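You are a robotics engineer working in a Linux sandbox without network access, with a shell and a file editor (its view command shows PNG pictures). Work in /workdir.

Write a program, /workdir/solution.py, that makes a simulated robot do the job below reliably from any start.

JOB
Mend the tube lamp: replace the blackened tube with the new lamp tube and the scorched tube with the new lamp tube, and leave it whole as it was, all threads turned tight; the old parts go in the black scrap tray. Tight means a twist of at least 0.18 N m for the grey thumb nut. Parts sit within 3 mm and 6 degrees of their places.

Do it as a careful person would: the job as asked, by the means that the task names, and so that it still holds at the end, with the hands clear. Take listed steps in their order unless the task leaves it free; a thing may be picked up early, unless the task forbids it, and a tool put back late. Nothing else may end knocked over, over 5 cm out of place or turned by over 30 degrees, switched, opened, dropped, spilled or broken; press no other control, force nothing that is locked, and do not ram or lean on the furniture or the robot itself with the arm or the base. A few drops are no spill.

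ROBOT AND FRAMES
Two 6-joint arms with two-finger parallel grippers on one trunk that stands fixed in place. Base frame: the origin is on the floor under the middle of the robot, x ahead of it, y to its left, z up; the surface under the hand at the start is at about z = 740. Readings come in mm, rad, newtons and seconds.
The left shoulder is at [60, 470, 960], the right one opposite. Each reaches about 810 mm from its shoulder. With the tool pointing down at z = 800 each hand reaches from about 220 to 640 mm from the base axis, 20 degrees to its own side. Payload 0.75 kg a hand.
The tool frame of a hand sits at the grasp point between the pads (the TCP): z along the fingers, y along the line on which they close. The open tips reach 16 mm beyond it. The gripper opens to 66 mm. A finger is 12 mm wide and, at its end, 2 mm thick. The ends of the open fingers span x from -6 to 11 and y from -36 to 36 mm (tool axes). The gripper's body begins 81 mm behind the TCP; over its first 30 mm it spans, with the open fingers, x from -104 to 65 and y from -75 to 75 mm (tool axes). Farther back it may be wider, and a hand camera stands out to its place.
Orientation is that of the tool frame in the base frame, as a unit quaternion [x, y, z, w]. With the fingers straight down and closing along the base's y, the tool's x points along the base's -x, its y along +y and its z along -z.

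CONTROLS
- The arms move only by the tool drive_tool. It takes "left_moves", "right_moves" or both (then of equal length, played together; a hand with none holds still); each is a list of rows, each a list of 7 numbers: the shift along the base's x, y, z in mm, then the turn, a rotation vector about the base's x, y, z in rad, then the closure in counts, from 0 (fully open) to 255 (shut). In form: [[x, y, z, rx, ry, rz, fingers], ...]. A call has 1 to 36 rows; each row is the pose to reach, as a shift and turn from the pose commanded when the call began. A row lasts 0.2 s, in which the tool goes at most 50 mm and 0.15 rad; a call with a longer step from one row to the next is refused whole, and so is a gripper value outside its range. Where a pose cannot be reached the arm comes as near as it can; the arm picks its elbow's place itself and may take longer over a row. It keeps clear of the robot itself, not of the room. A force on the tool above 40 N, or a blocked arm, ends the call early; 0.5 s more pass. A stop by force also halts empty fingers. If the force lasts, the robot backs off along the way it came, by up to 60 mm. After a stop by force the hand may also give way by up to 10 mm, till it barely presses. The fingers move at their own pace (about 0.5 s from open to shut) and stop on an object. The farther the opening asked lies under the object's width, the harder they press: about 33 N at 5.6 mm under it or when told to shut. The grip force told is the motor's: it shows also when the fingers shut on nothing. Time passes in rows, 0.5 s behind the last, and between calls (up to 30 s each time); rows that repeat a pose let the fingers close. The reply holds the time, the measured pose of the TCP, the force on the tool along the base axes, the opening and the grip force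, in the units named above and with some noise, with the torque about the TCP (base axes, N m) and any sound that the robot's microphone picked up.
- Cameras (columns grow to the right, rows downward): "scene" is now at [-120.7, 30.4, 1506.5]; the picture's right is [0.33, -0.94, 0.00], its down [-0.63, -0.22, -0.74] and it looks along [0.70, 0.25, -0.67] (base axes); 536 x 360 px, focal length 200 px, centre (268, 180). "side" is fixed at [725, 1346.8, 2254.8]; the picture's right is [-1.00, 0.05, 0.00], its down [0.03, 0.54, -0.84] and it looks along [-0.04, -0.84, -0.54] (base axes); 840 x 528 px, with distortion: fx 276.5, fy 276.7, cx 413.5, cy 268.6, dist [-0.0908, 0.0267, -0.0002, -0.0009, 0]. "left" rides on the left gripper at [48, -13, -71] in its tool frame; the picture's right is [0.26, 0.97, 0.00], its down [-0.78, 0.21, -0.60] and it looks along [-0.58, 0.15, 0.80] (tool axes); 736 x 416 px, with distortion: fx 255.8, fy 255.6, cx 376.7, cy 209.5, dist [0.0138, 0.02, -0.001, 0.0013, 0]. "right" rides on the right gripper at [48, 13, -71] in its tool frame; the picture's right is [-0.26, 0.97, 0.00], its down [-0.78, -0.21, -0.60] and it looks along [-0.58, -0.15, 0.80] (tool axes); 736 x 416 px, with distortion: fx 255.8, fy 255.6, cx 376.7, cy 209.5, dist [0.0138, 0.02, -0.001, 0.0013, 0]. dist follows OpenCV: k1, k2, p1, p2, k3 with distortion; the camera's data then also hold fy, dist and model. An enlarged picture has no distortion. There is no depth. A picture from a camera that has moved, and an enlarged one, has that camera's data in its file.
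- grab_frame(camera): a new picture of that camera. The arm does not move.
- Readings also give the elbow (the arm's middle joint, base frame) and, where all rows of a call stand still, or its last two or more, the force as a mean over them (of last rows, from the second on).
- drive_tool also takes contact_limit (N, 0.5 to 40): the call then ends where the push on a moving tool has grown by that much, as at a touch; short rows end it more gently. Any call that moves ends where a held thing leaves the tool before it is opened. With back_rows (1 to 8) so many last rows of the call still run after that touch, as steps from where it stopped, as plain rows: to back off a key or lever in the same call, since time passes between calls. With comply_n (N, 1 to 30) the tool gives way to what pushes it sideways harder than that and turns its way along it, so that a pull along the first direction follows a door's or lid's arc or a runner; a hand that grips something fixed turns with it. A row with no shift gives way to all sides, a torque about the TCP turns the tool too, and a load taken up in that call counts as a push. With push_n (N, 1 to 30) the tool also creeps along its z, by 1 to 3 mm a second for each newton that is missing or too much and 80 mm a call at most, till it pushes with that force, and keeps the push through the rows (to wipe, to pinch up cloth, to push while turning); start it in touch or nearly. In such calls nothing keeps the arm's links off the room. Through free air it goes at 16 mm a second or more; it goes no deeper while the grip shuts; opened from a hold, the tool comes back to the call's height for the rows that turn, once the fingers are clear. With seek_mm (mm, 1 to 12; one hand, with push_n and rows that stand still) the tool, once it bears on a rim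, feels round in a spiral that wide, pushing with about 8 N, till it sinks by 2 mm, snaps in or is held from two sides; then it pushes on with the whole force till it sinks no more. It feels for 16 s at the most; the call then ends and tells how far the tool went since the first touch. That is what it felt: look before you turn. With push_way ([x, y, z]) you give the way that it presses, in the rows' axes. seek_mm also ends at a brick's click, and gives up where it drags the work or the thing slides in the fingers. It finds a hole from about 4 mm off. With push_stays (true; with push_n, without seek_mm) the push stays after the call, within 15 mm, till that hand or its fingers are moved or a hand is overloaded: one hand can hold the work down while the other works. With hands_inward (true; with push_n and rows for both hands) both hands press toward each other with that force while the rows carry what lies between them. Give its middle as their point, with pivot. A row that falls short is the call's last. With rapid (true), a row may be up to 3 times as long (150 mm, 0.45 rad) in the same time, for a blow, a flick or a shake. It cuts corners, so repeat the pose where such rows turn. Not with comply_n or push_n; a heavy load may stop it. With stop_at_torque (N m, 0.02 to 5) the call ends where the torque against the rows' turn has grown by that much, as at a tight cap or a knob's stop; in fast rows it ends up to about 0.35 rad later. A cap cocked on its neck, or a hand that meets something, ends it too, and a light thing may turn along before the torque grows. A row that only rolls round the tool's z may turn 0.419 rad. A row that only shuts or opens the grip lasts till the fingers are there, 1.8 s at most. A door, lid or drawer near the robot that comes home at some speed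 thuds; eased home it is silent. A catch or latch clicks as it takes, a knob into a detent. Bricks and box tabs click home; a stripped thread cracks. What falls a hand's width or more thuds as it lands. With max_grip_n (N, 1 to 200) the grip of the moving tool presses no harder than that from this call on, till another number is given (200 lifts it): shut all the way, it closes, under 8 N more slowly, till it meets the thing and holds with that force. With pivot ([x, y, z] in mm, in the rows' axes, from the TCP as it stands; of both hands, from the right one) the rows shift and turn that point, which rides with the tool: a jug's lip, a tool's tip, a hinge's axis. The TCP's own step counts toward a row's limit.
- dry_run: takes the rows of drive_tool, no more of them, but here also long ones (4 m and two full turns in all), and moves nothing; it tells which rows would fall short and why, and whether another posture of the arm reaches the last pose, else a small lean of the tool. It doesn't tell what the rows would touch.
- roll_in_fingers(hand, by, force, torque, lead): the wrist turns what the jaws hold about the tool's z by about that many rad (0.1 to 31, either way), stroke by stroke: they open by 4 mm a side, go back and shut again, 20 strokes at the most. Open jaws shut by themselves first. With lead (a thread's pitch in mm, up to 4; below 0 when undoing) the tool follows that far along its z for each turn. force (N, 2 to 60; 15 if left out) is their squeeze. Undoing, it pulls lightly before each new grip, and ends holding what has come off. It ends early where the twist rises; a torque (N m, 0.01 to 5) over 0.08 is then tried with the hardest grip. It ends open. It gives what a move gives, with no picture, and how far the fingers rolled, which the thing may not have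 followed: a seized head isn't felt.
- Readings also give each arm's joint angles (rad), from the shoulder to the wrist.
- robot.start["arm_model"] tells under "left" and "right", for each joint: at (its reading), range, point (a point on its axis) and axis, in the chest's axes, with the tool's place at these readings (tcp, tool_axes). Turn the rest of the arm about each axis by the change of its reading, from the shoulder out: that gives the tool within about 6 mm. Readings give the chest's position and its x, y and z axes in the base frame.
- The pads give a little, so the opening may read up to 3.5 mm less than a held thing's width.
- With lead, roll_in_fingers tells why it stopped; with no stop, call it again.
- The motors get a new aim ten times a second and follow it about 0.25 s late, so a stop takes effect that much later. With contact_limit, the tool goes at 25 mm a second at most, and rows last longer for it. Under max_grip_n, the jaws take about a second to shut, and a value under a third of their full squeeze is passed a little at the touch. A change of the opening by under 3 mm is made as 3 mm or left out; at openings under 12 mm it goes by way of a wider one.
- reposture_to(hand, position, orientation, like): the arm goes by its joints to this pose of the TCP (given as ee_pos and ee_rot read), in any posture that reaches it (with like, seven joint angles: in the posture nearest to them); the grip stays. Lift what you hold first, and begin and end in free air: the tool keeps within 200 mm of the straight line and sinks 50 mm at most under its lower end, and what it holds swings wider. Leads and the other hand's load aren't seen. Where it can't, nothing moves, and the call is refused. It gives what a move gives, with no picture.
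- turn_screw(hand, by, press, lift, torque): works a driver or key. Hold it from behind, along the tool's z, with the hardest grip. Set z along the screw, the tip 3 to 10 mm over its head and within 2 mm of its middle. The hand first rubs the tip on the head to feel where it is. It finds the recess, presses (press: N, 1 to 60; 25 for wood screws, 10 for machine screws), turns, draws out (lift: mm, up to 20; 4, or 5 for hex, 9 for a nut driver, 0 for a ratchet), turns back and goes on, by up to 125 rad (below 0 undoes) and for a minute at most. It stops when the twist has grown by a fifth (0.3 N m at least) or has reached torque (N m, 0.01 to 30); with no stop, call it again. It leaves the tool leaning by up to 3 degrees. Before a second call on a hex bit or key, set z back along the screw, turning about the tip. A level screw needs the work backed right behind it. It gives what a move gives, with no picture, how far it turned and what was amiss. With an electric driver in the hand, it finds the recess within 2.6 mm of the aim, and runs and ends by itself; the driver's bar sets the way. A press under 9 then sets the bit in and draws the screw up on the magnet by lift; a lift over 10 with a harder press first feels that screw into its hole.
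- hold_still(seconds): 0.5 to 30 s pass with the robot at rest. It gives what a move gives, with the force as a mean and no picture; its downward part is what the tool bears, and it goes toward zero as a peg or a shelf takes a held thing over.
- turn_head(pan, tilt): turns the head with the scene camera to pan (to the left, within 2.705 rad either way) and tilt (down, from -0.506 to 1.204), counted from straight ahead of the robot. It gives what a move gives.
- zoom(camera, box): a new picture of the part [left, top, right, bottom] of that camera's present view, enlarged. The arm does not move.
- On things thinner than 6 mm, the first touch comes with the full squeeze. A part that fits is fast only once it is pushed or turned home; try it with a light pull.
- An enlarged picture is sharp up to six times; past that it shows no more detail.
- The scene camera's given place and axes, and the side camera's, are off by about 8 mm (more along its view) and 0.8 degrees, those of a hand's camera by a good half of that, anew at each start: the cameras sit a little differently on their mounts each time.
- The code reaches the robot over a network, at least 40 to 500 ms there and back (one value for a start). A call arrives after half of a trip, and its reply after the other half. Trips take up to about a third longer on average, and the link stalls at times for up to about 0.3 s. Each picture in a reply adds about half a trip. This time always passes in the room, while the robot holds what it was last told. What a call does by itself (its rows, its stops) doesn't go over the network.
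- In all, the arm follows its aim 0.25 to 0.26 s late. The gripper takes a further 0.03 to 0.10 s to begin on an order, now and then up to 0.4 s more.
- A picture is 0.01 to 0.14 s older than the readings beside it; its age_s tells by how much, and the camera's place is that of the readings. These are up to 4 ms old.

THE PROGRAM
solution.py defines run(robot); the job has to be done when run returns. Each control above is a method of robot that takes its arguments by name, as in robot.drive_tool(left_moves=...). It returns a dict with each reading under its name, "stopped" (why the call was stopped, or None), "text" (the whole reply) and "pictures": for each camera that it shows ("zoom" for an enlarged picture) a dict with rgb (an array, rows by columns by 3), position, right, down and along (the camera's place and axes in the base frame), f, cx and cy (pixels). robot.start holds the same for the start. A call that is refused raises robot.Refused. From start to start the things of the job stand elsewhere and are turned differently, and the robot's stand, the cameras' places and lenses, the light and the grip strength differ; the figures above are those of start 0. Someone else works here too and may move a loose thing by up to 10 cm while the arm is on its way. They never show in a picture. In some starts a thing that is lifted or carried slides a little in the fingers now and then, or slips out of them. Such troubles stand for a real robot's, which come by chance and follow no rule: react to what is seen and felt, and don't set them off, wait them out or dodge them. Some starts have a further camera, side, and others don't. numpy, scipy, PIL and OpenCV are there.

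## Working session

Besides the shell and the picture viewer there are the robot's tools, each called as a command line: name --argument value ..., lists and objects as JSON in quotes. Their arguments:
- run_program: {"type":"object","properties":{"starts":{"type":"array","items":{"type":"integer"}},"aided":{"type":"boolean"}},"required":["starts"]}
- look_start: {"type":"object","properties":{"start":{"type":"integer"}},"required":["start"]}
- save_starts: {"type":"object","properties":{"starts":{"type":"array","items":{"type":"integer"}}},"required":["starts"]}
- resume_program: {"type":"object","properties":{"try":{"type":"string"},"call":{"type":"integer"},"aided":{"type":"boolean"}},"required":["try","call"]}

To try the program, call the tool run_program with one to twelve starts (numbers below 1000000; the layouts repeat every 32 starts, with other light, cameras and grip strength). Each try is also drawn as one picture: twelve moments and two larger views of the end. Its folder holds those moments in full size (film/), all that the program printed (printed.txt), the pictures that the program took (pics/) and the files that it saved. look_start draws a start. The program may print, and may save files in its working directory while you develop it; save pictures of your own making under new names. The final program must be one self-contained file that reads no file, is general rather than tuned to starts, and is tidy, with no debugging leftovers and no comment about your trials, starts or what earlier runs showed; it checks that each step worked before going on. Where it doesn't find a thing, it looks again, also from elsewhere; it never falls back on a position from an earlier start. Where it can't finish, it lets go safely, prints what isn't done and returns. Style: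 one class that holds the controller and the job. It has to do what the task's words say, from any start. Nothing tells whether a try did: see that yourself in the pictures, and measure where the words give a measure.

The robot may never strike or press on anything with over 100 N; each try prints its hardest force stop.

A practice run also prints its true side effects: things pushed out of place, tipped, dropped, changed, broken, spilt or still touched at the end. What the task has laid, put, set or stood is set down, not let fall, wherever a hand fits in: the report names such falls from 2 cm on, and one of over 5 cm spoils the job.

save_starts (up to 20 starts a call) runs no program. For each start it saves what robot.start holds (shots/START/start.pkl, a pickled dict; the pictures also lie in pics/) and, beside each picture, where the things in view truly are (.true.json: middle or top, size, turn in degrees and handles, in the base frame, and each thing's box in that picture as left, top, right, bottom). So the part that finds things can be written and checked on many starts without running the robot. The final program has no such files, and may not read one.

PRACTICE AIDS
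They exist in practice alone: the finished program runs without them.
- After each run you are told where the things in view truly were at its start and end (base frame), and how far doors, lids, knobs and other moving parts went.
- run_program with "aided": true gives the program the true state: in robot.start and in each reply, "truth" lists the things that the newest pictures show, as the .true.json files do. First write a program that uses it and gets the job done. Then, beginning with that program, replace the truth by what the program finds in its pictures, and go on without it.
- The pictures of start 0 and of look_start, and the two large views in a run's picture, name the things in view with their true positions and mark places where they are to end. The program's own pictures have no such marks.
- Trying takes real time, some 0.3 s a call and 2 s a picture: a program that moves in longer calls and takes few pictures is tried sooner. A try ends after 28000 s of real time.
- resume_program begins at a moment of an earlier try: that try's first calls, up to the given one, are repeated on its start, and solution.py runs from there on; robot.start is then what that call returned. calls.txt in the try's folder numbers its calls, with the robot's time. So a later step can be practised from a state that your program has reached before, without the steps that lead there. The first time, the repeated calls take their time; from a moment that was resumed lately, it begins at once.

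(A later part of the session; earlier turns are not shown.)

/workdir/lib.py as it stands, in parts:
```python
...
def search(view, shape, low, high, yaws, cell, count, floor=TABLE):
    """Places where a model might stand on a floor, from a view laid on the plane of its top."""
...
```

```bash
cd /workdir && cat src/d_ctl.py
```

```text
# ---------------------------------------------------------------- the controller and the job

# A mishap after which a step is tried again raises InterruptedError; the other troubles end the job.
TROUBLES = (InterruptedError, RuntimeError, ValueError, LookupError)
OPEN = 66.0
TIGHT, FIRM = 0.24, 0.30
CARRY_LEVEL = 935.0
SWEEPS = {"left": [(420, 720), (600, 620), (420, 500), (600, 380), (430, 300), (440, 150), (430, 0)],
          "right": [(420, -450), (600, -300), (420, -200), (620, -60), (430, -40), (440, 120)]}
STANDING = (6, 6, 2.5, 0.5, 0.5, 2)
HANDOVER = shift(370, 0, 1080) @ turn(Y, 10) @ turn(X, -90)
BASE_GRIP = pinch([0, -12, -7], 90, 25)
GLASS_GRIP = turn(Y, 180) @ pinch([0, -65, -6], 90, 20)
DROOP = shift(y=-3) @ turn(X, 3.5)
NUT_GRIP = pinch([0, 0, 3], 0)
LEANS = (0, 10, -10, 20, -20, 30)
NUDGES = np.array([ZERO, ZERO, Y, -Y, X, -X])
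TILTS = [angle * axis for axis in (X, Y) for angle in (-16, -6, 6, 16)]
SLOPES = [turn(axis, angle) for axis in unit(np.array([X, X + Y, Y, Y - X])) for angle in (-42, -22, 22, 42)]

# The ways into the seats: poses, each with a push and with how far above it the plate may come to a halt.
# The reflector goes in by one corner, and is squared by the seat's walls.
HOOD_WAY = [(tipped(0, -0.5, 36), ZERO, 0), (tipped(0, -0.5, 14), ZERO, 5), (tipped(0, 0, -3), ZERO, 5.5)]
REFLECTOR_WAY = [(tipped(1.2, 1.2, 14, 2.7, 2), ZERO, 0), (tipped(1.2, 1.2, 5, 2.7, 2), ZERO, 2.7),
                 (tipped(-1.5, 1.2, 5, 2.7, 2), -2.5 * X, 2.7), (tipped(-1, 1.2, 1, 2.7, -0.5), -1.5 * X, 5.5),
                 (tipped(0, -2, 1, 2.7), -3 * Y, 5.5), (tipped(0, -1, -3), -1.5 * Y, 5.5)]


def make_thing(name, shape, box, pose, **handling):
    """level: the height at which its frame rests; floors: where else it may land, over the table; swing: how far
    it may turn unseen; tilts: how it may lie askew; slopes: how it may lean on something after a fall;
    shuns: what it may be mistaken for; cover: how much of it a search has to see; share: how much of that has to
    match. handling: grips, width, squeeze, slip (in the fingers) and so on."""
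    usual = dict(floors=(), swing=60, tilts=(), slopes=(), shuns=(), cover=0.33, share=0.55, mounted=False, socket=None)
    return Record(name=name, shape=shape, box=box, pose=pose, level=pose[2, 3], **{**usual, **handling})


def resting(thing):
    """Where a thing would be if it stood level on what it last rested on."""
    pose = levelled(thing.pose, thing.shape.centre)
    return shift(z=thing.level - pose[2, 3]) @ pose


def middle_of(thing, pose):
    return apply(pose, np.mean(thing.box, 0))


def size_of(thing):
    return norm(np.subtract(*thing.box)[:2])


class Mender:
    def __init__(self, robot):
        self.robot = robot
        self.reading = robot.start
        self.left, self.right = self.make_arm("left", -1), self.make_arm("right", 1)
        self.arms = [self.left, self.right]
        self.lamp = self.hood = self.reflector = self.stock = self.scrap = None
        self.loose, self.nuts, self.filled = [], [], set(range(len(SOCKETS)))
        self.views = []
        self.replies = ""
        self.tries = 0
        self.holding_lamp = False

    def make_arm(self, name, sign):
        arm = Record(name=name, sign=sign, shoulder=np.array([60.0, -470.0 * sign, 960.0]), opening=OPEN,
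                     thing=None, held=None, synced=False, rise=0.0, driven=np.zeros(6, bool),
                     offsets=np.zeros(6), way=np.zeros(6), give=np.zeros(6), bias=np.zeros((2, 6)))
        picture = self.robot.start["pictures"].get(name) or self.robot.grab_frame(camera=name)["pictures"][name]
        camera = shift(*picture["position"])
        camera[:3, :3] = Rotation.from_matrix(np.c_[picture["right"], picture["down"], picture["along"]]).as_matrix()
        arm.camera = inverse(self.read_pose(arm)) @ camera
        arm.command = self.joints(arm)
        return arm

    # ---- readings

    def call(self, control, **arguments):
        try:
            self.reading = getattr(self.robot, control)(**arguments)
        except self.robot.Refused as refusal:
            raise InterruptedError(f"the robot refused {control} ({refusal})") from refusal
        self.replies += self.reading["text"]
        return self.reading

    def read_pose(self, arm):
        pose = shift(*self.reading[arm.name + "_ee_pos"])
        pose[:3, :3] = Rotation.from_quat(self.reading[arm.name + "_ee_rot"]).as_matrix()
        return pose

    def joints(self, arm):
        """The joints' readings, made finer with the TCP's."""
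        q = np.array(self.reading[arm.name + "_joint angles"])[JOINTS]
        slope = jacobian(arm, q)[:3]
        rest = self.reading[arm.name + "_ee_pos"] - forward(arm, q)[:3, 3]
        return q + slope.T @ np.linalg.solve(slope @ slope.T + 4e4 * np.eye(3), rest)

    def width(self, arm):
        return self.reading[arm.name + "_gripper_width"]

    def tool(self, arm):
        """The tool's true pose, as far as the joints' offsets are known."""
        return forward(arm, self.joints(arm) + arm.offsets)

    def margin(self, arm, poses):
        """How far the arm stays from its limits (rad, or 100 mm of its reach) at a pose or at each of a stack."""
        q = solve(arm, poses) - arm.offsets
        return np.minimum(np.minimum(q - JOINT_LOW, JOINT_HIGH - q).min(-1), (REACH - stretch(arm, poses)) / 100)

    def reach_margin(self, arm, poses):
        """Like margin, for only those limits that keep the hand from going farther out."""
        lift = solve(arm, poses)[..., 1] - arm.offsets[1]
        return np.minimum(JOINT_HIGH[1] - lift, (REACH - stretch(arm, poses)) / 100)

    def lifted_margin(self, arm, poses, lift=50):
        return np.minimum(self.margin(arm, poses), self.margin(arm, shift(z=lift) @ poses))

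    # ---- motion

    def lag(self, arm, q, way):
        """How far each joint comes to rest from its command after moving the given way."""
        load = gravity(q)
        sag = [0.0005, 0.001, 0.007, 0, 0.0005, 0] + load * [0, 0.048, 0, 0, 0.015, 0]
        friction = [0.0025, 0.002, 0.004, 0.0025, 0.004, 0.0035] + abs(load) * [0, 0.03, 0.011, 0, 0, 0]
        return sag - way * friction + (arm.bias[0] * (1 - way) + arm.bias[1] * (1 + way)) / 2

    def commands(self, arm, path, force=(0, 0, 0)):
        """Joint commands that lead the joints along a path in spite of sag and friction, and end with a push."""
        anchor = self.joints(arm)
        lag = anchor - arm.command + arm.give
        give = jacobian(arm, path[-1])[:3].T @ force / 1000 / STIFFNESS
        arm.driven = np.zeros(6, bool)
        result = []
        for q, share in zip(path, ease(len(path))):
            moved = abs(q - anchor) > 0.0012
            arm.way = np.where(moved, np.sign(q - anchor), arm.way)
            arm.driven |= moved
            lag = np.where(moved, self.lag(arm, q, arm.way), lag)
            anchor = np.where(moved, q, anchor)
            result.append(q - lag + arm.give + share * (give - arm.give))
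        arm.give = give
        return result

    def send(self, arm, commands, openings=None, **options):
        """Play joint commands and openings as rows, in as many calls as that takes."""
        rows, last, swing = [], arm.command, 0.42 if options.get("rapid") else 0.14
        for q, opening in zip(commands, openings or [arm.opening] * len(commands)):
            step = difference(forward(arm, q), forward(arm, last))
            parts = int(max(norm(step[:3]) / 45, norm(step[3:]) / swing)) + 1
            rows += [(last + (q - last) * (k + 1) / parts, opening) for k in range(parts)]
            last = q
        while rows:
            origin, moves, spin = forward(arm, arm.command), [], np.zeros(3)
            for q, opening in rows[:36]:
                step = difference(forward(arm, q), origin)
                if norm(step[3:]) > 1 and step[3:] @ spin < 0:
                    step[3:] -= 2 * np.pi * unit(step[3:])
                if moves and norm(step[3:] - spin) > 1.06 * swing:
                    break
                spin = step[3:]
                moves.append([*map(float, step), float(np.clip(255 * (1 - opening / OPEN), 0, 255))])
            reply = self.call("drive_tool", **{arm.name + "_moves": moves}, **options)
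            (arm.command, arm.opening), rows = rows[len(moves) - 1], rows[len(moves):]
            stopped = self.arms if reply["stopped"] else [arm] * ("out of reach" in reply["text"])
            for each in stopped:
                each.command = self.joints(each) - self.lag(each, self.joints(each), 0)
                each.give, each.synced = np.zeros(6), False
            self.check_hold(arm)
            if stopped:
                raise InterruptedError(f"the {arm.name} arm was stopped")

    def check_path(self, arm, path):
        """Raise InterruptedError if a joint path would bring the hand up against the other one."""
        gaps = hand_gaps([forward(arm, q + arm.offsets) for q in path], [self.tool(self.arms[arm is self.left])])
        if gaps.min() < 35: print("      gap", gaps.min().round())  #D
        if gaps.min() < min(14, gaps[0] - 3):
            raise InterruptedError("the hands are in each other's way")

    def check_hold(self, arm):
        """Raise InterruptedError if what the hand carried has left it."""
        thing = arm.thing
        if thing and self.width(arm) < thing.width - 5:
            thing.pose, arm.thing = self.tool(arm) @ arm.held, None
            raise InterruptedError(f"the {thing.name} slipped out of the fingers")

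    def route(self, arm, start, goal, speed, spin):
        """Joint angles along a straight line, with the wrist turning the way that its limits allow."""
        q0, q1 = start + arm.offsets, solve(arm, goal)
        origin = forward(arm, q0)[:3, 3]
        count = int(np.ceil(5 * max(norm(goal[:3, 3] - origin) / speed, abs(q1 - q0)[[0, 3, 5]].max() / spin,
                                    norm(difference(goal, forward(arm, q0))[3:]) / spin))) + 2
        path = []
        for share in ease(count):
            q = q0 + share * (q1 - q0)
            pose = forward(arm, q)
            pose[:3, 3] = origin + share * (goal[:3, 3] - origin)
            q += (solve(arm, pose) - q + np.pi) % (2 * np.pi) - np.pi
            end = JOINT_END if q[4] > JOINT_LOW[4] else np.inf  # with a straight wrist only the two rolls' sum counts
            path.append(np.clip(q - arm.offsets, -end, end))
        return path

    def move(self, arm, *goals, speed=140, spin=0.45, free=True, force=(0, 0, 0), **options):
        path = [self.joints(arm)]
        for goal in goals:
            path += self.route(arm, path[-1], goal, speed, spin)
        self.check_path(arm, path)
        self.send(arm, self.commands(arm, path[1:], force), **options)
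        self.note(arm, path[-1], free)  #D
        if free and arm.synced:
            error = np.clip(self.joints(arm) - path[-1], -0.012, 0.012)
            for k, way in enumerate(SIDES):
                arm.bias[k] += 0.15 * error * (arm.driven & (arm.way == way))

    def settle(self, arm, goal, within):
        """Move till the hand rests at a goal. The joints stick and slip, so each further try is content with less."""
        for slack in 1 + 0.6 * np.arange(6):
            error = difference(goal, self.tool(arm)) / slack
            if norm(error[:3]) < within and norm(error[3:]) < 0.012:
                break
            self.move(arm, goal, speed=30)

    def jump(self, arm, goal):
        """Go by the joints through free air; this also makes the command known."""
        q = solve(arm, goal) - arm.offsets
        command = self.commands(arm, [q])[0]
        pose = forward(arm, command)
        self.call("reposture_to", hand=arm.name, position=pose[:3, 3].tolist(),
                  orientation=Rotation.from_matrix(pose[:3, :3]).as_quat().tolist(),
                  like=np.insert(command, 2, 0).tolist())
        arm.command, arm.synced = command, True
        self.note(arm, q, "jump")  #D
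        self.check_hold(arm)

    def travel(self, arm, goal):
        """Go to a goal by way of a level that clears everything on the table."""
        here = self.tool(arm)
        raised = [within_reach(arm, shift(z=max(CARRY_LEVEL - pose[2, 3], 0)) @ pose) for pose in (here, goal)]
        if not arm.synced:
            self.move(arm, raised[0])
            self.jump(arm, self.tool(arm))
        elif norm(goal[:2, 3] - here[:2, 3]) < 25 and norm(difference(goal, here)[3:]) < 0.3:
            raised = []
        self.move(arm, *[pose for pose in raised if pose[2, 3] < CARRY_LEVEL + 1], within_reach(arm, goal))

    def play(self, arm, *parts, **options):
        """One call made of joint paths, of poses to go to slowly and of openings for the fingers."""
        path, openings, opening = [self.joints(arm)], [], arm.opening
        for part in parts:
            if np.isscalar(part):
                part, opening = path[-1:] * 2, part
            elif isinstance(part, np.ndarray):
                part = self.route(arm, path[-1], part, 40, 0.45)
            path += part
            openings += [opening] * len(part)
        self.send(arm, self.commands(arm, path[1:]), openings, **options)

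    def press(self, arm, force):
        """Make the hand push with a force on what it touches, whatever it pushed with before."""
        q = self.joints(arm)
        slope = jacobian(arm, q)
        arm.way = np.clip(np.linalg.solve(slope, np.r_[unit(force), 0, 0, 0]) / 0.0003, -1, 1)
        arm.give = slope[:3].T @ force / 1000 / STIFFNESS
        goal = q - self.lag(arm, q, arm.way) + arm.give
        self.send(arm, [arm.command + share * (goal - arm.command) for share in ease(4)])

    def relax(self, arm):
        self.press(arm, np.zeros(3))

    def shove(self, arm, goal, beyond, force):
        """One brisk push: the hand is sent beyond a goal for a moment, and ends pushing there with a force."""
        far, near = (solve(arm, pose) - arm.offsets for pose in (shift(*beyond) @ goal, goal))
        command = self.commands(arm, [far], force)[0]
        self.send(arm, [command] + [command + near - far] * 2)

    def twist(self, arm):
        """The torque, in N m, that holds the wrist back from where it was told to roll."""
        q = self.joints(arm)
        return (STIFFNESS * arm.way * (arm.command + self.lag(arm, q, arm.way) - q))[5]

    def grip(self, arm, opening, force=None):
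        options = {} if force is None else {"max_grip_n": force}
        self.send(arm, [arm.command] * 2, [opening] * 2, **options)
        return self.width(arm)

    def park(self, arm):
        self.travel(arm, hand([290, -560 * arm.sign, 1060], 0))

    # ---- seeing

    def look(self, arm, masked=True):
        picture = self.robot.grab_frame(camera=arm.name)["pictures"][arm.name]
        tool = self.tool(arm)
        view = make_view(picture, tool @ arm.camera)
        view.arm, view.q, view.tool, view.width = arm, self.joints(arm), tool, self.width(arm)
        view.picture = picture  #D
        if masked:
            self.mask_fingers(view)
        return view

    def mask_fingers(self, view):
        for hull in finger_hulls(view.width):
            block(view, apply(view.tool, hull))

    def calibrate_camera(self, arm, views, narrow):
        """Find how the camera sits on the hand from the edges of the open fingers.

        A view of them half shut tells the true fit from those that follow a wrong edge."""
        def refit(start):
            return track(views, shape, shift(), (6, 6, 6, 0.5, 0.5, 0.5), (8, 5, 3), start)

        def worth(fit):
            return fit.score + 3 * track([narrow], half_shut, fit.pose, (0.2, 0.2, 0.2, 0.05, 0.05, 0.05), (3,)).score

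        shape, half_shut = finger_model(views[0].width), finger_model(narrow.width)
        for view in (*views, narrow):
            view.pose = arm.camera
        sight = unit(PAD - arm.camera[:3, 3])
        fit = max((refit(locate(view, fingers, shift(*depth * sight), (3, 3, 3, 0.6, 0.6, 0.6), 35).pose)
                   for view, fingers in ((views[0], shape), (views[-1], shape), (narrow, half_shut))
                   for depth in range(-16, 17, 8)), key=worth)
        fit = max((refit(fit.pose @ shift(0, y, z)) for y in (-2, 0, 2) for z in (-4, 0, 4)), key=worth)
        print(arm.name, "camera", (inverse(fit.pose) @ arm.camera)[:3, 3], round(fit.share, 2), round((worth(fit) - fit.score) / 3))  #D
        arm.camera = inverse(fit.pose) @ arm.camera
        for view in views:
            view.pose = view.tool @ arm.camera
            self.mask_fingers(view)

    def calibrate_joints(self, fixes):
        """Fit the joints' offsets and the lamp's place to sightings of the lamp."""
        def residuals(x):
            lamp, offsets = on_table(*x[12:]), {"left": x[:6], "right": x[6:12]}
            rows = [x[:12] / 0.06]
            for arm, q, relative in fixes:
                seen = forward(arm, q + offsets[arm.name]) @ relative
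                error = difference(lamp @ shift(z=FLANGE), seen @ shift(z=FLANGE))
                rows.append(np.r_[error[:3] / 1.5, error[3:] / 0.005])
            return np.concatenate(rows)
        start = np.r_[self.left.offsets, self.right.offsets, self.lamp.pose[:2, 3], yaw_of(self.lamp.pose)]
        x = least_squares(residuals, least_squares(residuals, start, loss="soft_l1").x, loss="cauchy", f_scale=2).x
        self.left.offsets, self.right.offsets, self.lamp.pose = x[:6], x[6:12], on_table(*x[12:])

    def viewpoints(self, arm, target, count, distances, floor):
        """Well spread tool poses from which the camera sees a point from above, clear of the fingers."""
        random = np.random.default_rng(0)
        sight = unit(np.array([-0.3, -0.13 * arm.sign, 0.93]))
        across = unit(np.cross(target - arm.shoulder, Z))
        poses = []
        for lean in (20, 35, 50, 65):
            for _ in range(600):
                pose = (turn(across, random.uniform(-10, lean)) @ turn(np.cross(across, Z), random.uniform(-15, 15))
                        @ hand([0, 0, 0], random.uniform(-160, 160)))
                line_of_sight = pose[:3, :3] @ sight
                pose[:3, 3] = target - random.uniform(*distances) * line_of_sight - apply(pose, arm.camera[:3, 3])
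                free = pose[2, 3] > floor and pose[0, 3] > 200
                if free and line_of_sight[2] < -0.55 and self.margin(arm, pose) > 0.08:
                    poses.append(pose)
            if len(poses) > 80:
                break
        if not poses:
            return []
        angles = np.array([solve(arm, pose) for pose in poses]) * [2, 2, 1.5, 1, 1, 0.5]
        chosen = [int(np.linalg.norm(angles - angles.mean(0), axis=1).argmin())]
        while len(chosen) < min(count, len(poses)):
            chosen.append(int(np.linalg.norm(angles[:, None] - angles[chosen], axis=2).min(1).argmax()))
        return [poses[k] for k in sorted(chosen, key=lambda k: angles[k, 5])]

    def aimed(self, arm, target, distance):
        """A tool pose from which the camera sees a point between the fingers, from as high above as it can."""
        sight = unit(np.array([-0.36, -0.13 * arm.sign, 0.92]))
        outward = np.degrees(np.arctan2(*(target - arm.shoulder)[1::-1]))
        for lean in range(-20, 60, 5):
            pose = hand([0, 0, 0], outward, lean)
            pose[:3, 3] = target - apply(pose, arm.camera[:3, 3] + distance * sight)
            if self.margin(arm, pose) > 0.1:
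                return pose
        return None

    def overlook(self, arm):
        """Views of the table on an arm's side, with which the hand's camera is also calibrated."""
        poses = [self.aimed(arm, np.array([*target, TABLE + 50]), 460) for target in SWEEPS[arm.name]]
        views = []
        for pose in poses:
            if pose is not None and pose[2, 3] > 980:
                self.jump(arm, pose)
                views.append(self.look(arm, masked=False))
        self.grip(arm, 20)
        narrow = self.look(arm, masked=False)
        self.grip(arm, OPEN)
        self.park(arm)
        self.calibrate_camera(arm, views, narrow)
        return views
```

```bash
cd /workdir && grep -h "sits" runs/055_start*/out.txt | cut -c1-200; cat t72.py
```

```text
   sits [-1.2 -0.5 -0.3] [0.2 1.2 0.4] [1.1 0.3 0.1] [0.3 0.1 0.2] 0.97 92 0.87
   TRUTH sits ([394.0, 76.0, 799.0], -109.0) [([1.0, -34.0, 20.0], -109.0, 0)]
   sits [-2.2  0.4 -0.6] [ 0.4 -0.3 -0.3] [2.  1.4 0.8] [0.8 0.1 0.2] 0.99 36 0.93
   TRUTH sits ([394.0, 76.0, 799.0], -108.0) [([-1.0, -33.0, 52.0], -109.0, 0)]
   sits [ 1.5 -0.7 -0. ] [-0.2 -1.2  0.2] [0.9 0.2 0.1] [0.2 0.1 0.2] 0.96 67 0.89
   TRUTH sits ([386.0, 119.0, 799.0], -102.0) [([1.0, -34.0, 20.0], -102.0, 0)]
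   sits [-1.2 -0.4 -0.3] [ 0.3 -0.2 -0.1] [2.  1.4 0.8] [0.8 0.1 0.1] 0.97 35 0.92
   TRUTH sits ([386.0, 118.0, 799.0], -102.0) [([0.0, -34.0, 52.0], -102.0, 0)]
   sits [-0.  -0.5 -0.2] [-0.1 -0.2 -0.1] [0.9 0.3 0.1] [0.2 0.1 0.2] 0.89 100 0.96
   TRUTH sits ([378.0, 104.0, 799.0], -102.0) [([1.0, -34.0, 20.0], -102.0, 0)]
   sits [-1.8  1.1 -0.3] [ 0.3 -0.3 -0.4] [2.  1.4 0.8] [0.8 0.1 0.1] 1.00 35 0.93
   TRUTH sits ([378.0, 104.0, 799.0], -102.0) [([-0.0, -33.0, 52.0], -102.0, 0)]
   sits [-0.6 -0.  -0.3] [-0.3 -0.4  0.1] [0.8 0.3 0.1] [0.2 0.1 0.2] 0.97 61 0.99
   TRUTH sits ([413.0, 9.0, 799.0], -118.0) [([-0.0, -34.0, 20.0], -118.0, 0)]
   sits [-0.8 -0.5 -0.2] [ 0.4 -0.2  0. ] [2.  1.4 0.8] [0.8 0.1 0.1] 1.00 33 0.98
   TRUTH sits ([413.0, 9.0, 799.0], -118.0) [([-0.0, -34.0, 52.0], -118.0, 0)]
   sits [ 0.3 -0.5 -0. ] [0.  1.4 0.8] [1.3 0.3 0.1] [0.3 0.1 0.2] 0.88 80 0.92
   TRUTH sits ([415.0, 56.0, 799.0], -105.0) [([1.0, -34.0, 20.0], -105.0, 0)]
   sits [ 0.5 -0.1 -0.4] [-0.2 -0.1 -0.1] [2.  0.6 0.8] [0.2 0.1 0.2] 0.87 13 0.92
   TRUTH sits ([415.0, 56.0, 799.0], -105.0) [([1.0, -33.0, 52.0], -105.0, 0)]
   sits [ 2.  -0.3 -1. ] [ 0.6 -1.5  0.8] [1.  0.2 0.1] [0.2 0.1 0.2] 0.81 48 0.90
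   TRUTH sits ([385.0, 111.0, 799.0], -105.0) [([1.0, -34.0, 20.0], -105.0, 0)]
   sits [-2.   0.3 -0.3] [ 0.2 -0.2 -0.1] [2.  1.3 0.8] [0.7 0.1 0.2] 1.00 38 1.00
   TRUTH sits ([385.0, 111.0, 799.0], -105.0) [([-0.0, -33.0, 52.0], -105.0, 0)]
   sits [-0.4 -0.4 -0.3] [-0.4  0.2 -0.2] [0.8 0.2 0.1] [0.2 0.1 0.2] 0.93 63 0.94
   TRUTH sits ([369.0, 166.0, 799.0], -88.0) [([-1.0, -34.0, 20.0], -88.0, 0)]
   sits [0.9 0.8 0.4] [ 0.3  0.  -0.4] [2.  1.2 0.9] [0.2 0.1 0.2] 1.00 26 0.96
   TRUTH sits ([369.0, 166.0, 799.0], -88.0) [([-0.0, -32.0, 52.0], -89.0, 0)]
   sits [ 0.4  1.1 -0.8] [-0.   0.5  0.3] [0.8 0.2 0.1] [0.2 0.1 0.2] 0.84 77 0.96
   TRUTH sits ([469.0, 63.0, 799.0], -134.0) [([-1.0, -33.0, 20.0], -134.0, 0)]
   sits [ 2.5 -0.2  2.1] [ 1.7 -0.5 -0. ] [2.  1.4 0.8] [0.8 0.1 0.2] 0.97 37 0.91
   TRUTH sits ([469.0, 63.0, 799.0], -134.0) [([-1.0, -33.0, 52.0], -134.0, 0)]
   sits [ 0.5 -1.6  4.4] [-0.8  0.8 -0.4] [1.2 0.3 0.1] [0.2 0.1 0.2] 0.89 65 0.92
   TRUTH sits ([375.0, 144.0, 799.0], -104.0) [([0.0, -35.0, 23.0], -103.0, 2)]
   sits [ 2.2 -1.2  2.8] [0.1 2.2 0.3] [0.8 0.3 0.2] [0.3 0.1 0.2] 0.93 99 0.97
   TRUTH sits ([375.0, 144.0, 799.0], -104.0) [([0.0, -35.0, 23.0], -103.0, 2)]
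   sits [ 2.3 -0.8  2.1] [0.4 0.5 0.1] [0.7 0.3 0.2] [0.6 0.1 0.4] 0.95 116 0.97
   TRUTH sits ([375.0, 144.0, 799.0], -104.0) [([0.0, -35.0, 23.0], -103.0, 2)]
   sits [1.9 0.9 0.3] [-0.2  0.3  0.1] [2.  0.8 0.8] [0.8 0.1 0.2] 1.00 47 0.97
   TRUTH sits ([374.0, 144.0, 799.0], -104.0) [([-0.0, -32.0, 53.0], -104.0, 1)]
   sits [-3.8 -0.8  0.2] [1.5 5.3 0.5] [1.  0.3 0.1] [0.3 0.1 0.2] 0.89 83 0.87
   TRUTH sits ([386.0, 117.0, 799.0], -91.0) [([-5.0, -33.0, 20.0], -91.0, 5)]
   sits [-2.4  0.1 -1.1] [ 1.9  5.1 -0.3] [0.8 0.3 0.2] [0.3 0.1 0.2] 0.94 102 0.93
   TRUTH sits ([386.0, 117.0, 799.0], -91.0) [([-5.0, -33.0, 20.0], -91.0, 5)]
   sits [-3.2 -0.1 -0.8] [ 2.   5.3 -0.1] [0.7 0.3 0.2] [0.3 0.1 0.3] 0.96 118 0.94
   TRUTH sits ([386.0, 117.0, 799.0], -91.0) [([-5.0, -33.0, 20.0], -91.0, 5)]
   sits [ 0.4 -0.4 -0.5] [ 0.  -1.1 -0.9] [1.3 0.3 0.2] [0.2 0.1 0.1] 0.78 69 0.94
   TRUTH sits ([386.0, 117.0, 799.0], -91.0) [([1.0, -34.0, 20.0], -91.0, 0)]
   sits [-2.9  1.3 -0.5] [ 0.2 -0.3 -0.3] [1.7 1.3 0.7] [0.8 0.1 0.2] 0.98 43 0.90
   TRUTH sits ([386.0, 117.0, 799.0], -91.0) [([-1.0, -33.0, 52.0], -91.0, 0)]
import glob,re,sys
for f in sorted(glob.glob(sys.argv[1])):
    L=open(f).read().split('\n'); cur=None
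    for l in L:
        m=re.search(r'grasped (\w+)',l)
        if m: what=m.group(1)
        m=re.search(r'(\w) lead \[(.*?)\]',l)
        if m:
            if cur: print(cur,'-- blocked')
            cur='%s %s %s'%(f[5:8]+f[14:17],what[:4],m.group(1))
        m=re.search(r' way \[(.*?)\] \[(.*?)\]',l)
        if m and cur: cur+=' |'+' '.join(m.group(1).split())
        m=re.search(r' sits \[(.*?)\] \[(.*?)\]',l)
        if m and cur: cur+=' S '+' '.join(m.group(1).split())+' / '+' '.join(m.group(2).split()[:2])
        m=re.search(r'TRUTH sits .*\[\(\[(.*?)\], .*, (\d+)\)',l)
        if m and cur: print(cur,'T',m.group(1).replace('.0',''),m.group(2)); cur=None
    if cur: print(cur)
```

```bash
cd /workdir && cat > t90.py <<'E'
import glob,re,sys
for f in sorted(glob.glob('runs/0[45]*_start*/out.txt')):
    L=open(f).read().split('\n')
    for i,l in enumerate(L):
        m=re.search(r'^ +sits \[(.*?)\] \[(.*?)\] \[(.*?)\] \[(.*?)\] (.*)',l)
        if m:
            t=re.search(r'TRUTH sits .*\[\(\[(.*?)\], .*, (\d+)\)',L[i+1])
            if not t: continue
            T=[float(x) for x in t.group(1).split(',')]
            kind='R' if T[2]<40 else 'H'
            bad=int(t.group(2))>0 or abs(T[2]-(20 if kind=='R' else 52))>0.5
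            print(kind,'BAD ' if bad else 'good',f[5:8]+'_'+f[14:].split('/')[0],' '.join(m.group(1).split()),'/',' '.join(m.group(2).split()),'|',m.group(3).split()[2],m.group(4).split()[2],m.group(5),'T',T,t.group(2))
E
python3 t90.py | sort | cut -c1-120 | awk '{print}' | grep -c .; python3 t90.py | sort | grep BAD; python3 t90.py | grep "R good" | awk '{print $6}' | sort -n | tr '\n' ' '; echo;  python3 t90.py | grep "H good" | awk '{print $6}' | sort -n | tr '\n' ' '; echo; python3 t72.py 'runs/055_start280/out.txt'
```

```text
70
H BAD  055_280 1.9 0.9 0.3 / -0.2 0.3 0.1 | 0.8 0.2 1.00 47 0.97 T [-0.0, -32.0, 53.0] 1
R BAD  044_210 2.3 -2.4 0. / 1.8 -3. 1.8 | 0.1 0.2 0.90 92 0.86 T [6.0, -35.0, 20.0] 5
R BAD  044_210 2.6 -1.7 -0.7 / 2.3 -5.7 0.1 | 0.2 0.3 0.97 140 0.90 T [6.0, -35.0, 20.0] 5
R BAD  044_210 3.4 -1.8 -0.8 / 2.3 -5.1 0.4 | 0.2 0.2 0.96 118 0.94 T [6.0, -35.0, 20.0] 5
R BAD  044_225 -0.1 -2.2 4. / -0.6 -0.5 0.2 | 0.1 0.2 0.95 78 0.93 T [-0.0, -34.0, 23.0] 2
R BAD  044_225 -1.3 -2.2 2.8 / 0.2 -0.1 0.6 | 0.2 0.3 0.90 86 0.90 T [-0.0, -34.0, 23.0] 2
R BAD  044_225 -1.6 -2.1 3.2 / 0.3 -2.4 -0.8 | 0.2 0.3 0.87 108 0.99 T [-0.0, -34.0, 23.0] 2
R BAD  055_280 0.5 -1.6 4.4 / -0.8 0.8 -0.4 | 0.1 0.2 0.89 65 0.92 T [0.0, -35.0, 23.0] 2
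R BAD  055_280 2.2 -1.2 2.8 / 0.1 2.2 0.3 | 0.2 0.2 0.93 99 0.97 T [0.0, -35.0, 23.0] 2
R BAD  055_280 2.3 -0.8 2.1 / 0.4 0.5 0.1 | 0.2 0.4 0.95 116 0.97 T [0.0, -35.0, 23.0] 2
R BAD  055_284 -2.4 0.1 -1.1 / 1.9 5.1 -0.3 | 0.2 0.2 0.94 102 0.93 T [-5.0, -33.0, 20.0] 5
R BAD  055_284 -3.2 -0.1 -0.8 / 2. 5.3 -0.1 | 0.2 0.3 0.96 118 0.94 T [-5.0, -33.0, 20.0] 5
R BAD  055_284 -3.8 -0.8 0.2 / 1.5 5.3 0.5 | 0.1 0.2 0.89 83 0.87 T [-5.0, -33.0, 20.0] 5
-2.5 -1.4 -1. -0.8 -0.5 -0.4 -0.3 -0.3 -0.3 -0.3 -0.3 -0.2 -0.2 -0.2 -0.1 -0.1 -0.1 -0.1 -0.1 -0. -0. 0.1 0.1 0.3 0.3 0.4 0.6 0.8 0.9 
-1.2 -0.7 -0.6 -0.5 -0.5 -0.4 -0.4 -0.3 -0.3 -0.3 -0.2 -0.2 -0.1 -0.1 -0.1 0. 0. 0. 0.1 0.1 0.2 0.3 0.4 0.5 0.5 0.8 1. 2.1 
055280 refl l |0.8 1.4 6. |-1.9 2. 5.5 |-1.5 2.3 5.1 |-1.3 2.2 5.1 |2.8 -1. 2.1 S 0.5 -1.6 4.4 / -0.8 0.8 T 0, -35, 23 2
055280 hood l |0.9 -0.2 24.3 |0.1 0.2 13.9 |1.2 1.2 0.4 S 1.9 0.9 0.3 / -0.2 0.3 T -0, -32, 53 1
```

```bash
cd /workdir && cat src/c_models.py
```

```text
# ---------------------------------------------------------------- the things
# The lamp's frame, which its seated hood and reflector share, has its origin on the table between the two studs,
# x to the lamp's right and y to its rear.

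SIDES = (-1, 1)
STUD_X, STUD_TOP, FLANGE = 122.0, 119.0, 108.0
NUT_WIDTH, BASE_WIDTH, GLASS_WIDTH = 24.5, 30.8, 25.5
SLOTS = [shift(x, 60, 22) for x in (-29, 29)]
SOCKETS = [shift(x, 85, 66) for x in (-75, -25, 25, 75)]
LAMP_BOX = (-135, -87, 0), (135, 153, 118)
HOOD_BOX = (-133, -85, 88.5), (133, 85, 134)
REFLECTOR_BOX = (-113, -75, 57), (113, 75, 99)
TRAY_BOX = (-66, -105, 0), (66, 105, 29)
TUBE_BOX = (-16, -140, -10), (16, 13, 10)
NUT_BOX = (-13, -13, 0), (13, 13, 14)


def finger_model(width):
    edges, inner = [], width / 2
    for s in SIDES:
        edges += [line([-2.7, s * (inner + 0.4), 12], [-22.9, s * (inner + 5.9), -44], [Z], 30, kind="outline"),
                  line([8.7, s * (inner + 2.8), 14.2], [15.1, s * (inner + 16), -17], [Z], 24, kind="outline"),
                  line([0.1, s * inner, 15.95], [6.9, s * inner, 15.95], [Z], 8, kind="outline")]
    return model(edges)


def finger_hulls(width):
    blade = [[-1, -0.7, 17], [10.5, -0.7, 17], [10.5, 3, 17], [17, 16, -14], [20, 22, -35], [19, 4.5, -35],
             [-29, 6, -58], [-29, 20, -58]]
    root = [[18, 5, -30], [18, 28, -30], [25, 5, -38], [25, 28, -38], [27, 6, -50], [27, 32, -50],
            [22, 7, -62], [26, 45, -64], [-29, 7, -62], [-29, 45, -62]]
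    return [(np.array(hull) + [TIPS[0, 0], width / 2, 0]) * [1, s, 1] for s in SIDES for hull in (blade, root)]


def box_edges(low, high, radius=0.0, pitch=3.0):
    """The twelve edges of a box, rounded by a radius."""
    middle, half = (np.array(low) + high) / 2, (np.array(high) - low) / 2 - radius
    edges = []
    for along, a, b in ((X, Y, Z), (Y, Z, X), (Z, X, Y)):
        count = max(3, int(2 * round(half @ along) / pitch))
        for s, t in product(SIDES, SIDES):
            edges.append(line(middle + half * (s * a + t * b - along), middle + half * (s * a + t * b + along),
                              [s * a, t * b], count, radius=radius))
    return edges


def hood_edges():
    """Two flat flanges, an arch between them, a lip all round and a handle on top."""
    wide, deep, seam, arch, lip = 132.3, 83.7, 110.0, 7.6, 89.0
    across = np.linspace(-0.97, 0.97, 40)
    edges = []
    for s in SIDES:
        edges += [line([s * wide, -deep, FLANGE], [s * wide, deep, FLANGE], [Z, s * X], 30),
                  line([s * wide, -deep, lip], [s * wide, deep, lip], [s * X], 20),
                  line([s * seam, -deep, FLANGE], [s * seam, deep, FLANGE], [Z], 24, kind="seam"),
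                  line([-36.5, s * 5.1, 130], [36.5, s * 5.1, 130], [Z, s * Y], 14, radius=4),
                  line([s * 35.5, -7.1, 130], [s * 35.5, 7.1, 130], [Z, s * X], 4, radius=4),
                  edge(np.c_[across * seam, 0 * across + s * deep, FLANGE + arch * (1 - across ** 2)], X, [Z, s * Y]),
                  line([-wide, s * deep, lip], [wide, s * deep, lip], [s * Y], 40)]
        edges += [line([s * seam, t * deep, FLANGE], [s * wide, t * deep, FLANGE], [Z, t * Y], 5) for t in SIDES]
    solids = [([-wide, -deep, lip], [wide, deep, FLANGE]), ([-39.5, -9.1, 110], [39.5, 9.1, 133]),
              ([-70, -deep, 100], [70, deep, FLANGE + 0.7 * arch])]
    return edges, solids


def rear_edges():
    """The housing behind the hood, with the label on its top."""
    wide, back, top, label = 130.6, 149.1, 108.3, 100.2
    edges = [line([3 - wide, back - 2, top - 2], [wide - 3, back - 2, top - 2], [Z, Y], 40, radius=2)]
    edges += [line([-label, y, top], [label, y, top], [Z], 30) for y in (96.2, 141.2)]
    for s in SIDES:
        edges += [line([s * (wide - 2), 86.7, top - 2], [s * (wide - 2), back - 3, top - 2], [Z, s * X], 12, radius=2),
                  line([s * label, 96.2, top], [s * label, 141.2, top], [Z], 8)]
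    return edges, [([-wide, 82.7, 0], [wide, back, top])]


def frame_edges():
    """The side walls with their studs, and the bar across the front."""
    outer, inner, deep, top = 132.0, 113.6, 84.0, 87.7
    edges = [line([-outer, -deep, top], [outer, -deep, top], [Z, -Y], 40),
             line([-105, -76.7, 88.5], [105, -76.7, 88.5], [Z, Y], 34)]
    solids = [([-outer, -deep, 80], [outer, -76.7, 88.5])]
    for s in SIDES:
        edges += [line([s * outer, -deep, top], [s * outer, deep, top], [Z, s * X], 30),
                  line([s * inner, -75, top], [s * inner, 80, top], [Z, -s * X], 30)]
        edges += [line([s * STUD_X, 0, top + 4], [s * STUD_X, 0, STUD_TOP - 1], [ZERO], 6, radius=3 * t, kind="outline")
                  for t in SIDES]
        solids.append(np.sort([[s * inner, -deep, 0], [s * outer, deep, top]], 0))
    return edges, solids


def tube_edges(with_plug=False):
    """The tube, with the origin where its plug leaves its base and the plug along y."""
    base, plug = ([-16, -24, -10], [16, 0, 10]), ([-6.6, 0, -5.4], [6.6, 13, 5.4])
    edges = box_edges(*base, radius=3, pitch=2.7) + box_edges(*plug, pitch=2.7) * with_plug
    glass = []
    for x in (-7.2, 7.2):
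        edges += [line([x, -26, 0], [x, -135, 0], [ZERO], 24, radius=6 * t, kind="outline") for t in SIDES]
        edges.append(line([x - 3, -137, 0], [x + 3, -137, 0], [-Y], 3, radius=3, kind="outline"))
        glass.append(([x - 4.6, -138, -4.6], [x + 4.6, -24, 4.6]))
    return edges, [base, plug, *glass]


def reflector_edges():
    wide, deep, top = 112.8, 74.6, 84.5
    handle = [-25, -4, top], [25, 4, 98.9]
    edges = box_edges(*handle)
    for s in SIDES:
        edges += [line([s * wide, -deep, top], [s * wide, deep, top], [Z], 30),
                  line([-wide, s * deep, top], [wide, s * deep, top], [Z], 44)]
    return edges, [handle]


def moved(edges, solids, offset):
    return [{**e, "points": e["points"] + offset} for e in edges], [np.array(s) + offset for s in solids]


def assembly(parts, centre):
    return model(sum((edges for edges, _ in parts), []), sum((solids for _, solids in parts), []), centre)


def closed_lamp():
    return assembly([hood_edges(), rear_edges()], (0, 0, FLANGE))


def open_lamp(sockets=(), reflector=False):
    """The lamp without its hood, with its reflector or with tubes in the given sockets."""
    tubes = [moved(*tube_edges(), SOCKETS[k][:3, 3]) for k in sockets]
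    return assembly([frame_edges(), rear_edges(), *tubes] + [reflector_edges()] * reflector, (0, 20, 88))


def plate_face(height):
    """Points on top of the hood or the reflector, away from the handle."""
    points = lattice((-100, -66, height), (100, 66, height), 5)
    return points[(abs(points[:, :2]) > [60, 30]).any(1)]


def hood_model():
    edges, solids = hood_edges()
    holes = [ring([s * STUD_X, 0, FLANGE], 3.2, 10) for s in SIDES]
    return model(edges + holes, solids, (0, 0, FLANGE), plate_face(112))


def reflector_model():
    return model(*reflector_edges(), (0, 0, 86), plate_face(84.5))


def tube_model(with_plug=True):
    return model(*tube_edges(with_plug), (0, -12, 0))


def nut_model():
    return model([ring(13.5 * Z, 12.72, 61, 1), ring(ZERO, 12.72, 61, -1), ring(14 * Z, 3.3, 10)], centre=14 * Z)


def scrap_model():
    """The black tray: the inside of its rim and the outside of its foot."""
    edges = []
    for out, half, length in ((X, 64, 104), (Y, 104, 64)):
        for way in (-out, out):
            along = (length - 10) * np.cross(Z, way)
            for middle, face in ((half * way + 29 * Z, 0.15 * Z - way), ((half - 0.5) * way, way)):
                edges.append(line(middle - along, middle + along, [face], round(length / 20) * 8, kind="rim"))
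    return model(edges, centre=(0, 0, 29))


def stock_model():
    """The blue tray with the new tubes in it."""
    edges = []
    for across, along, half, length in ((X, Y, 65, 90), (Y, X, 100, 55)):
        for out in (-across, across):
            for inset, z, faces in ((0, 11.5, [Z, out]), (3, 11.5, [Z, -out]), (2, 0, [out])):
                middle = (half - inset) * out + z * Z
                edges.append(line(middle - length * along, middle + length * along, faces, length // 3 + 3))
    return assembly([(edges, []), *[moved(*tube_edges(with_plug=True), slot[:3, 3]) for slot in SLOTS]], (0, 0, 20))
```

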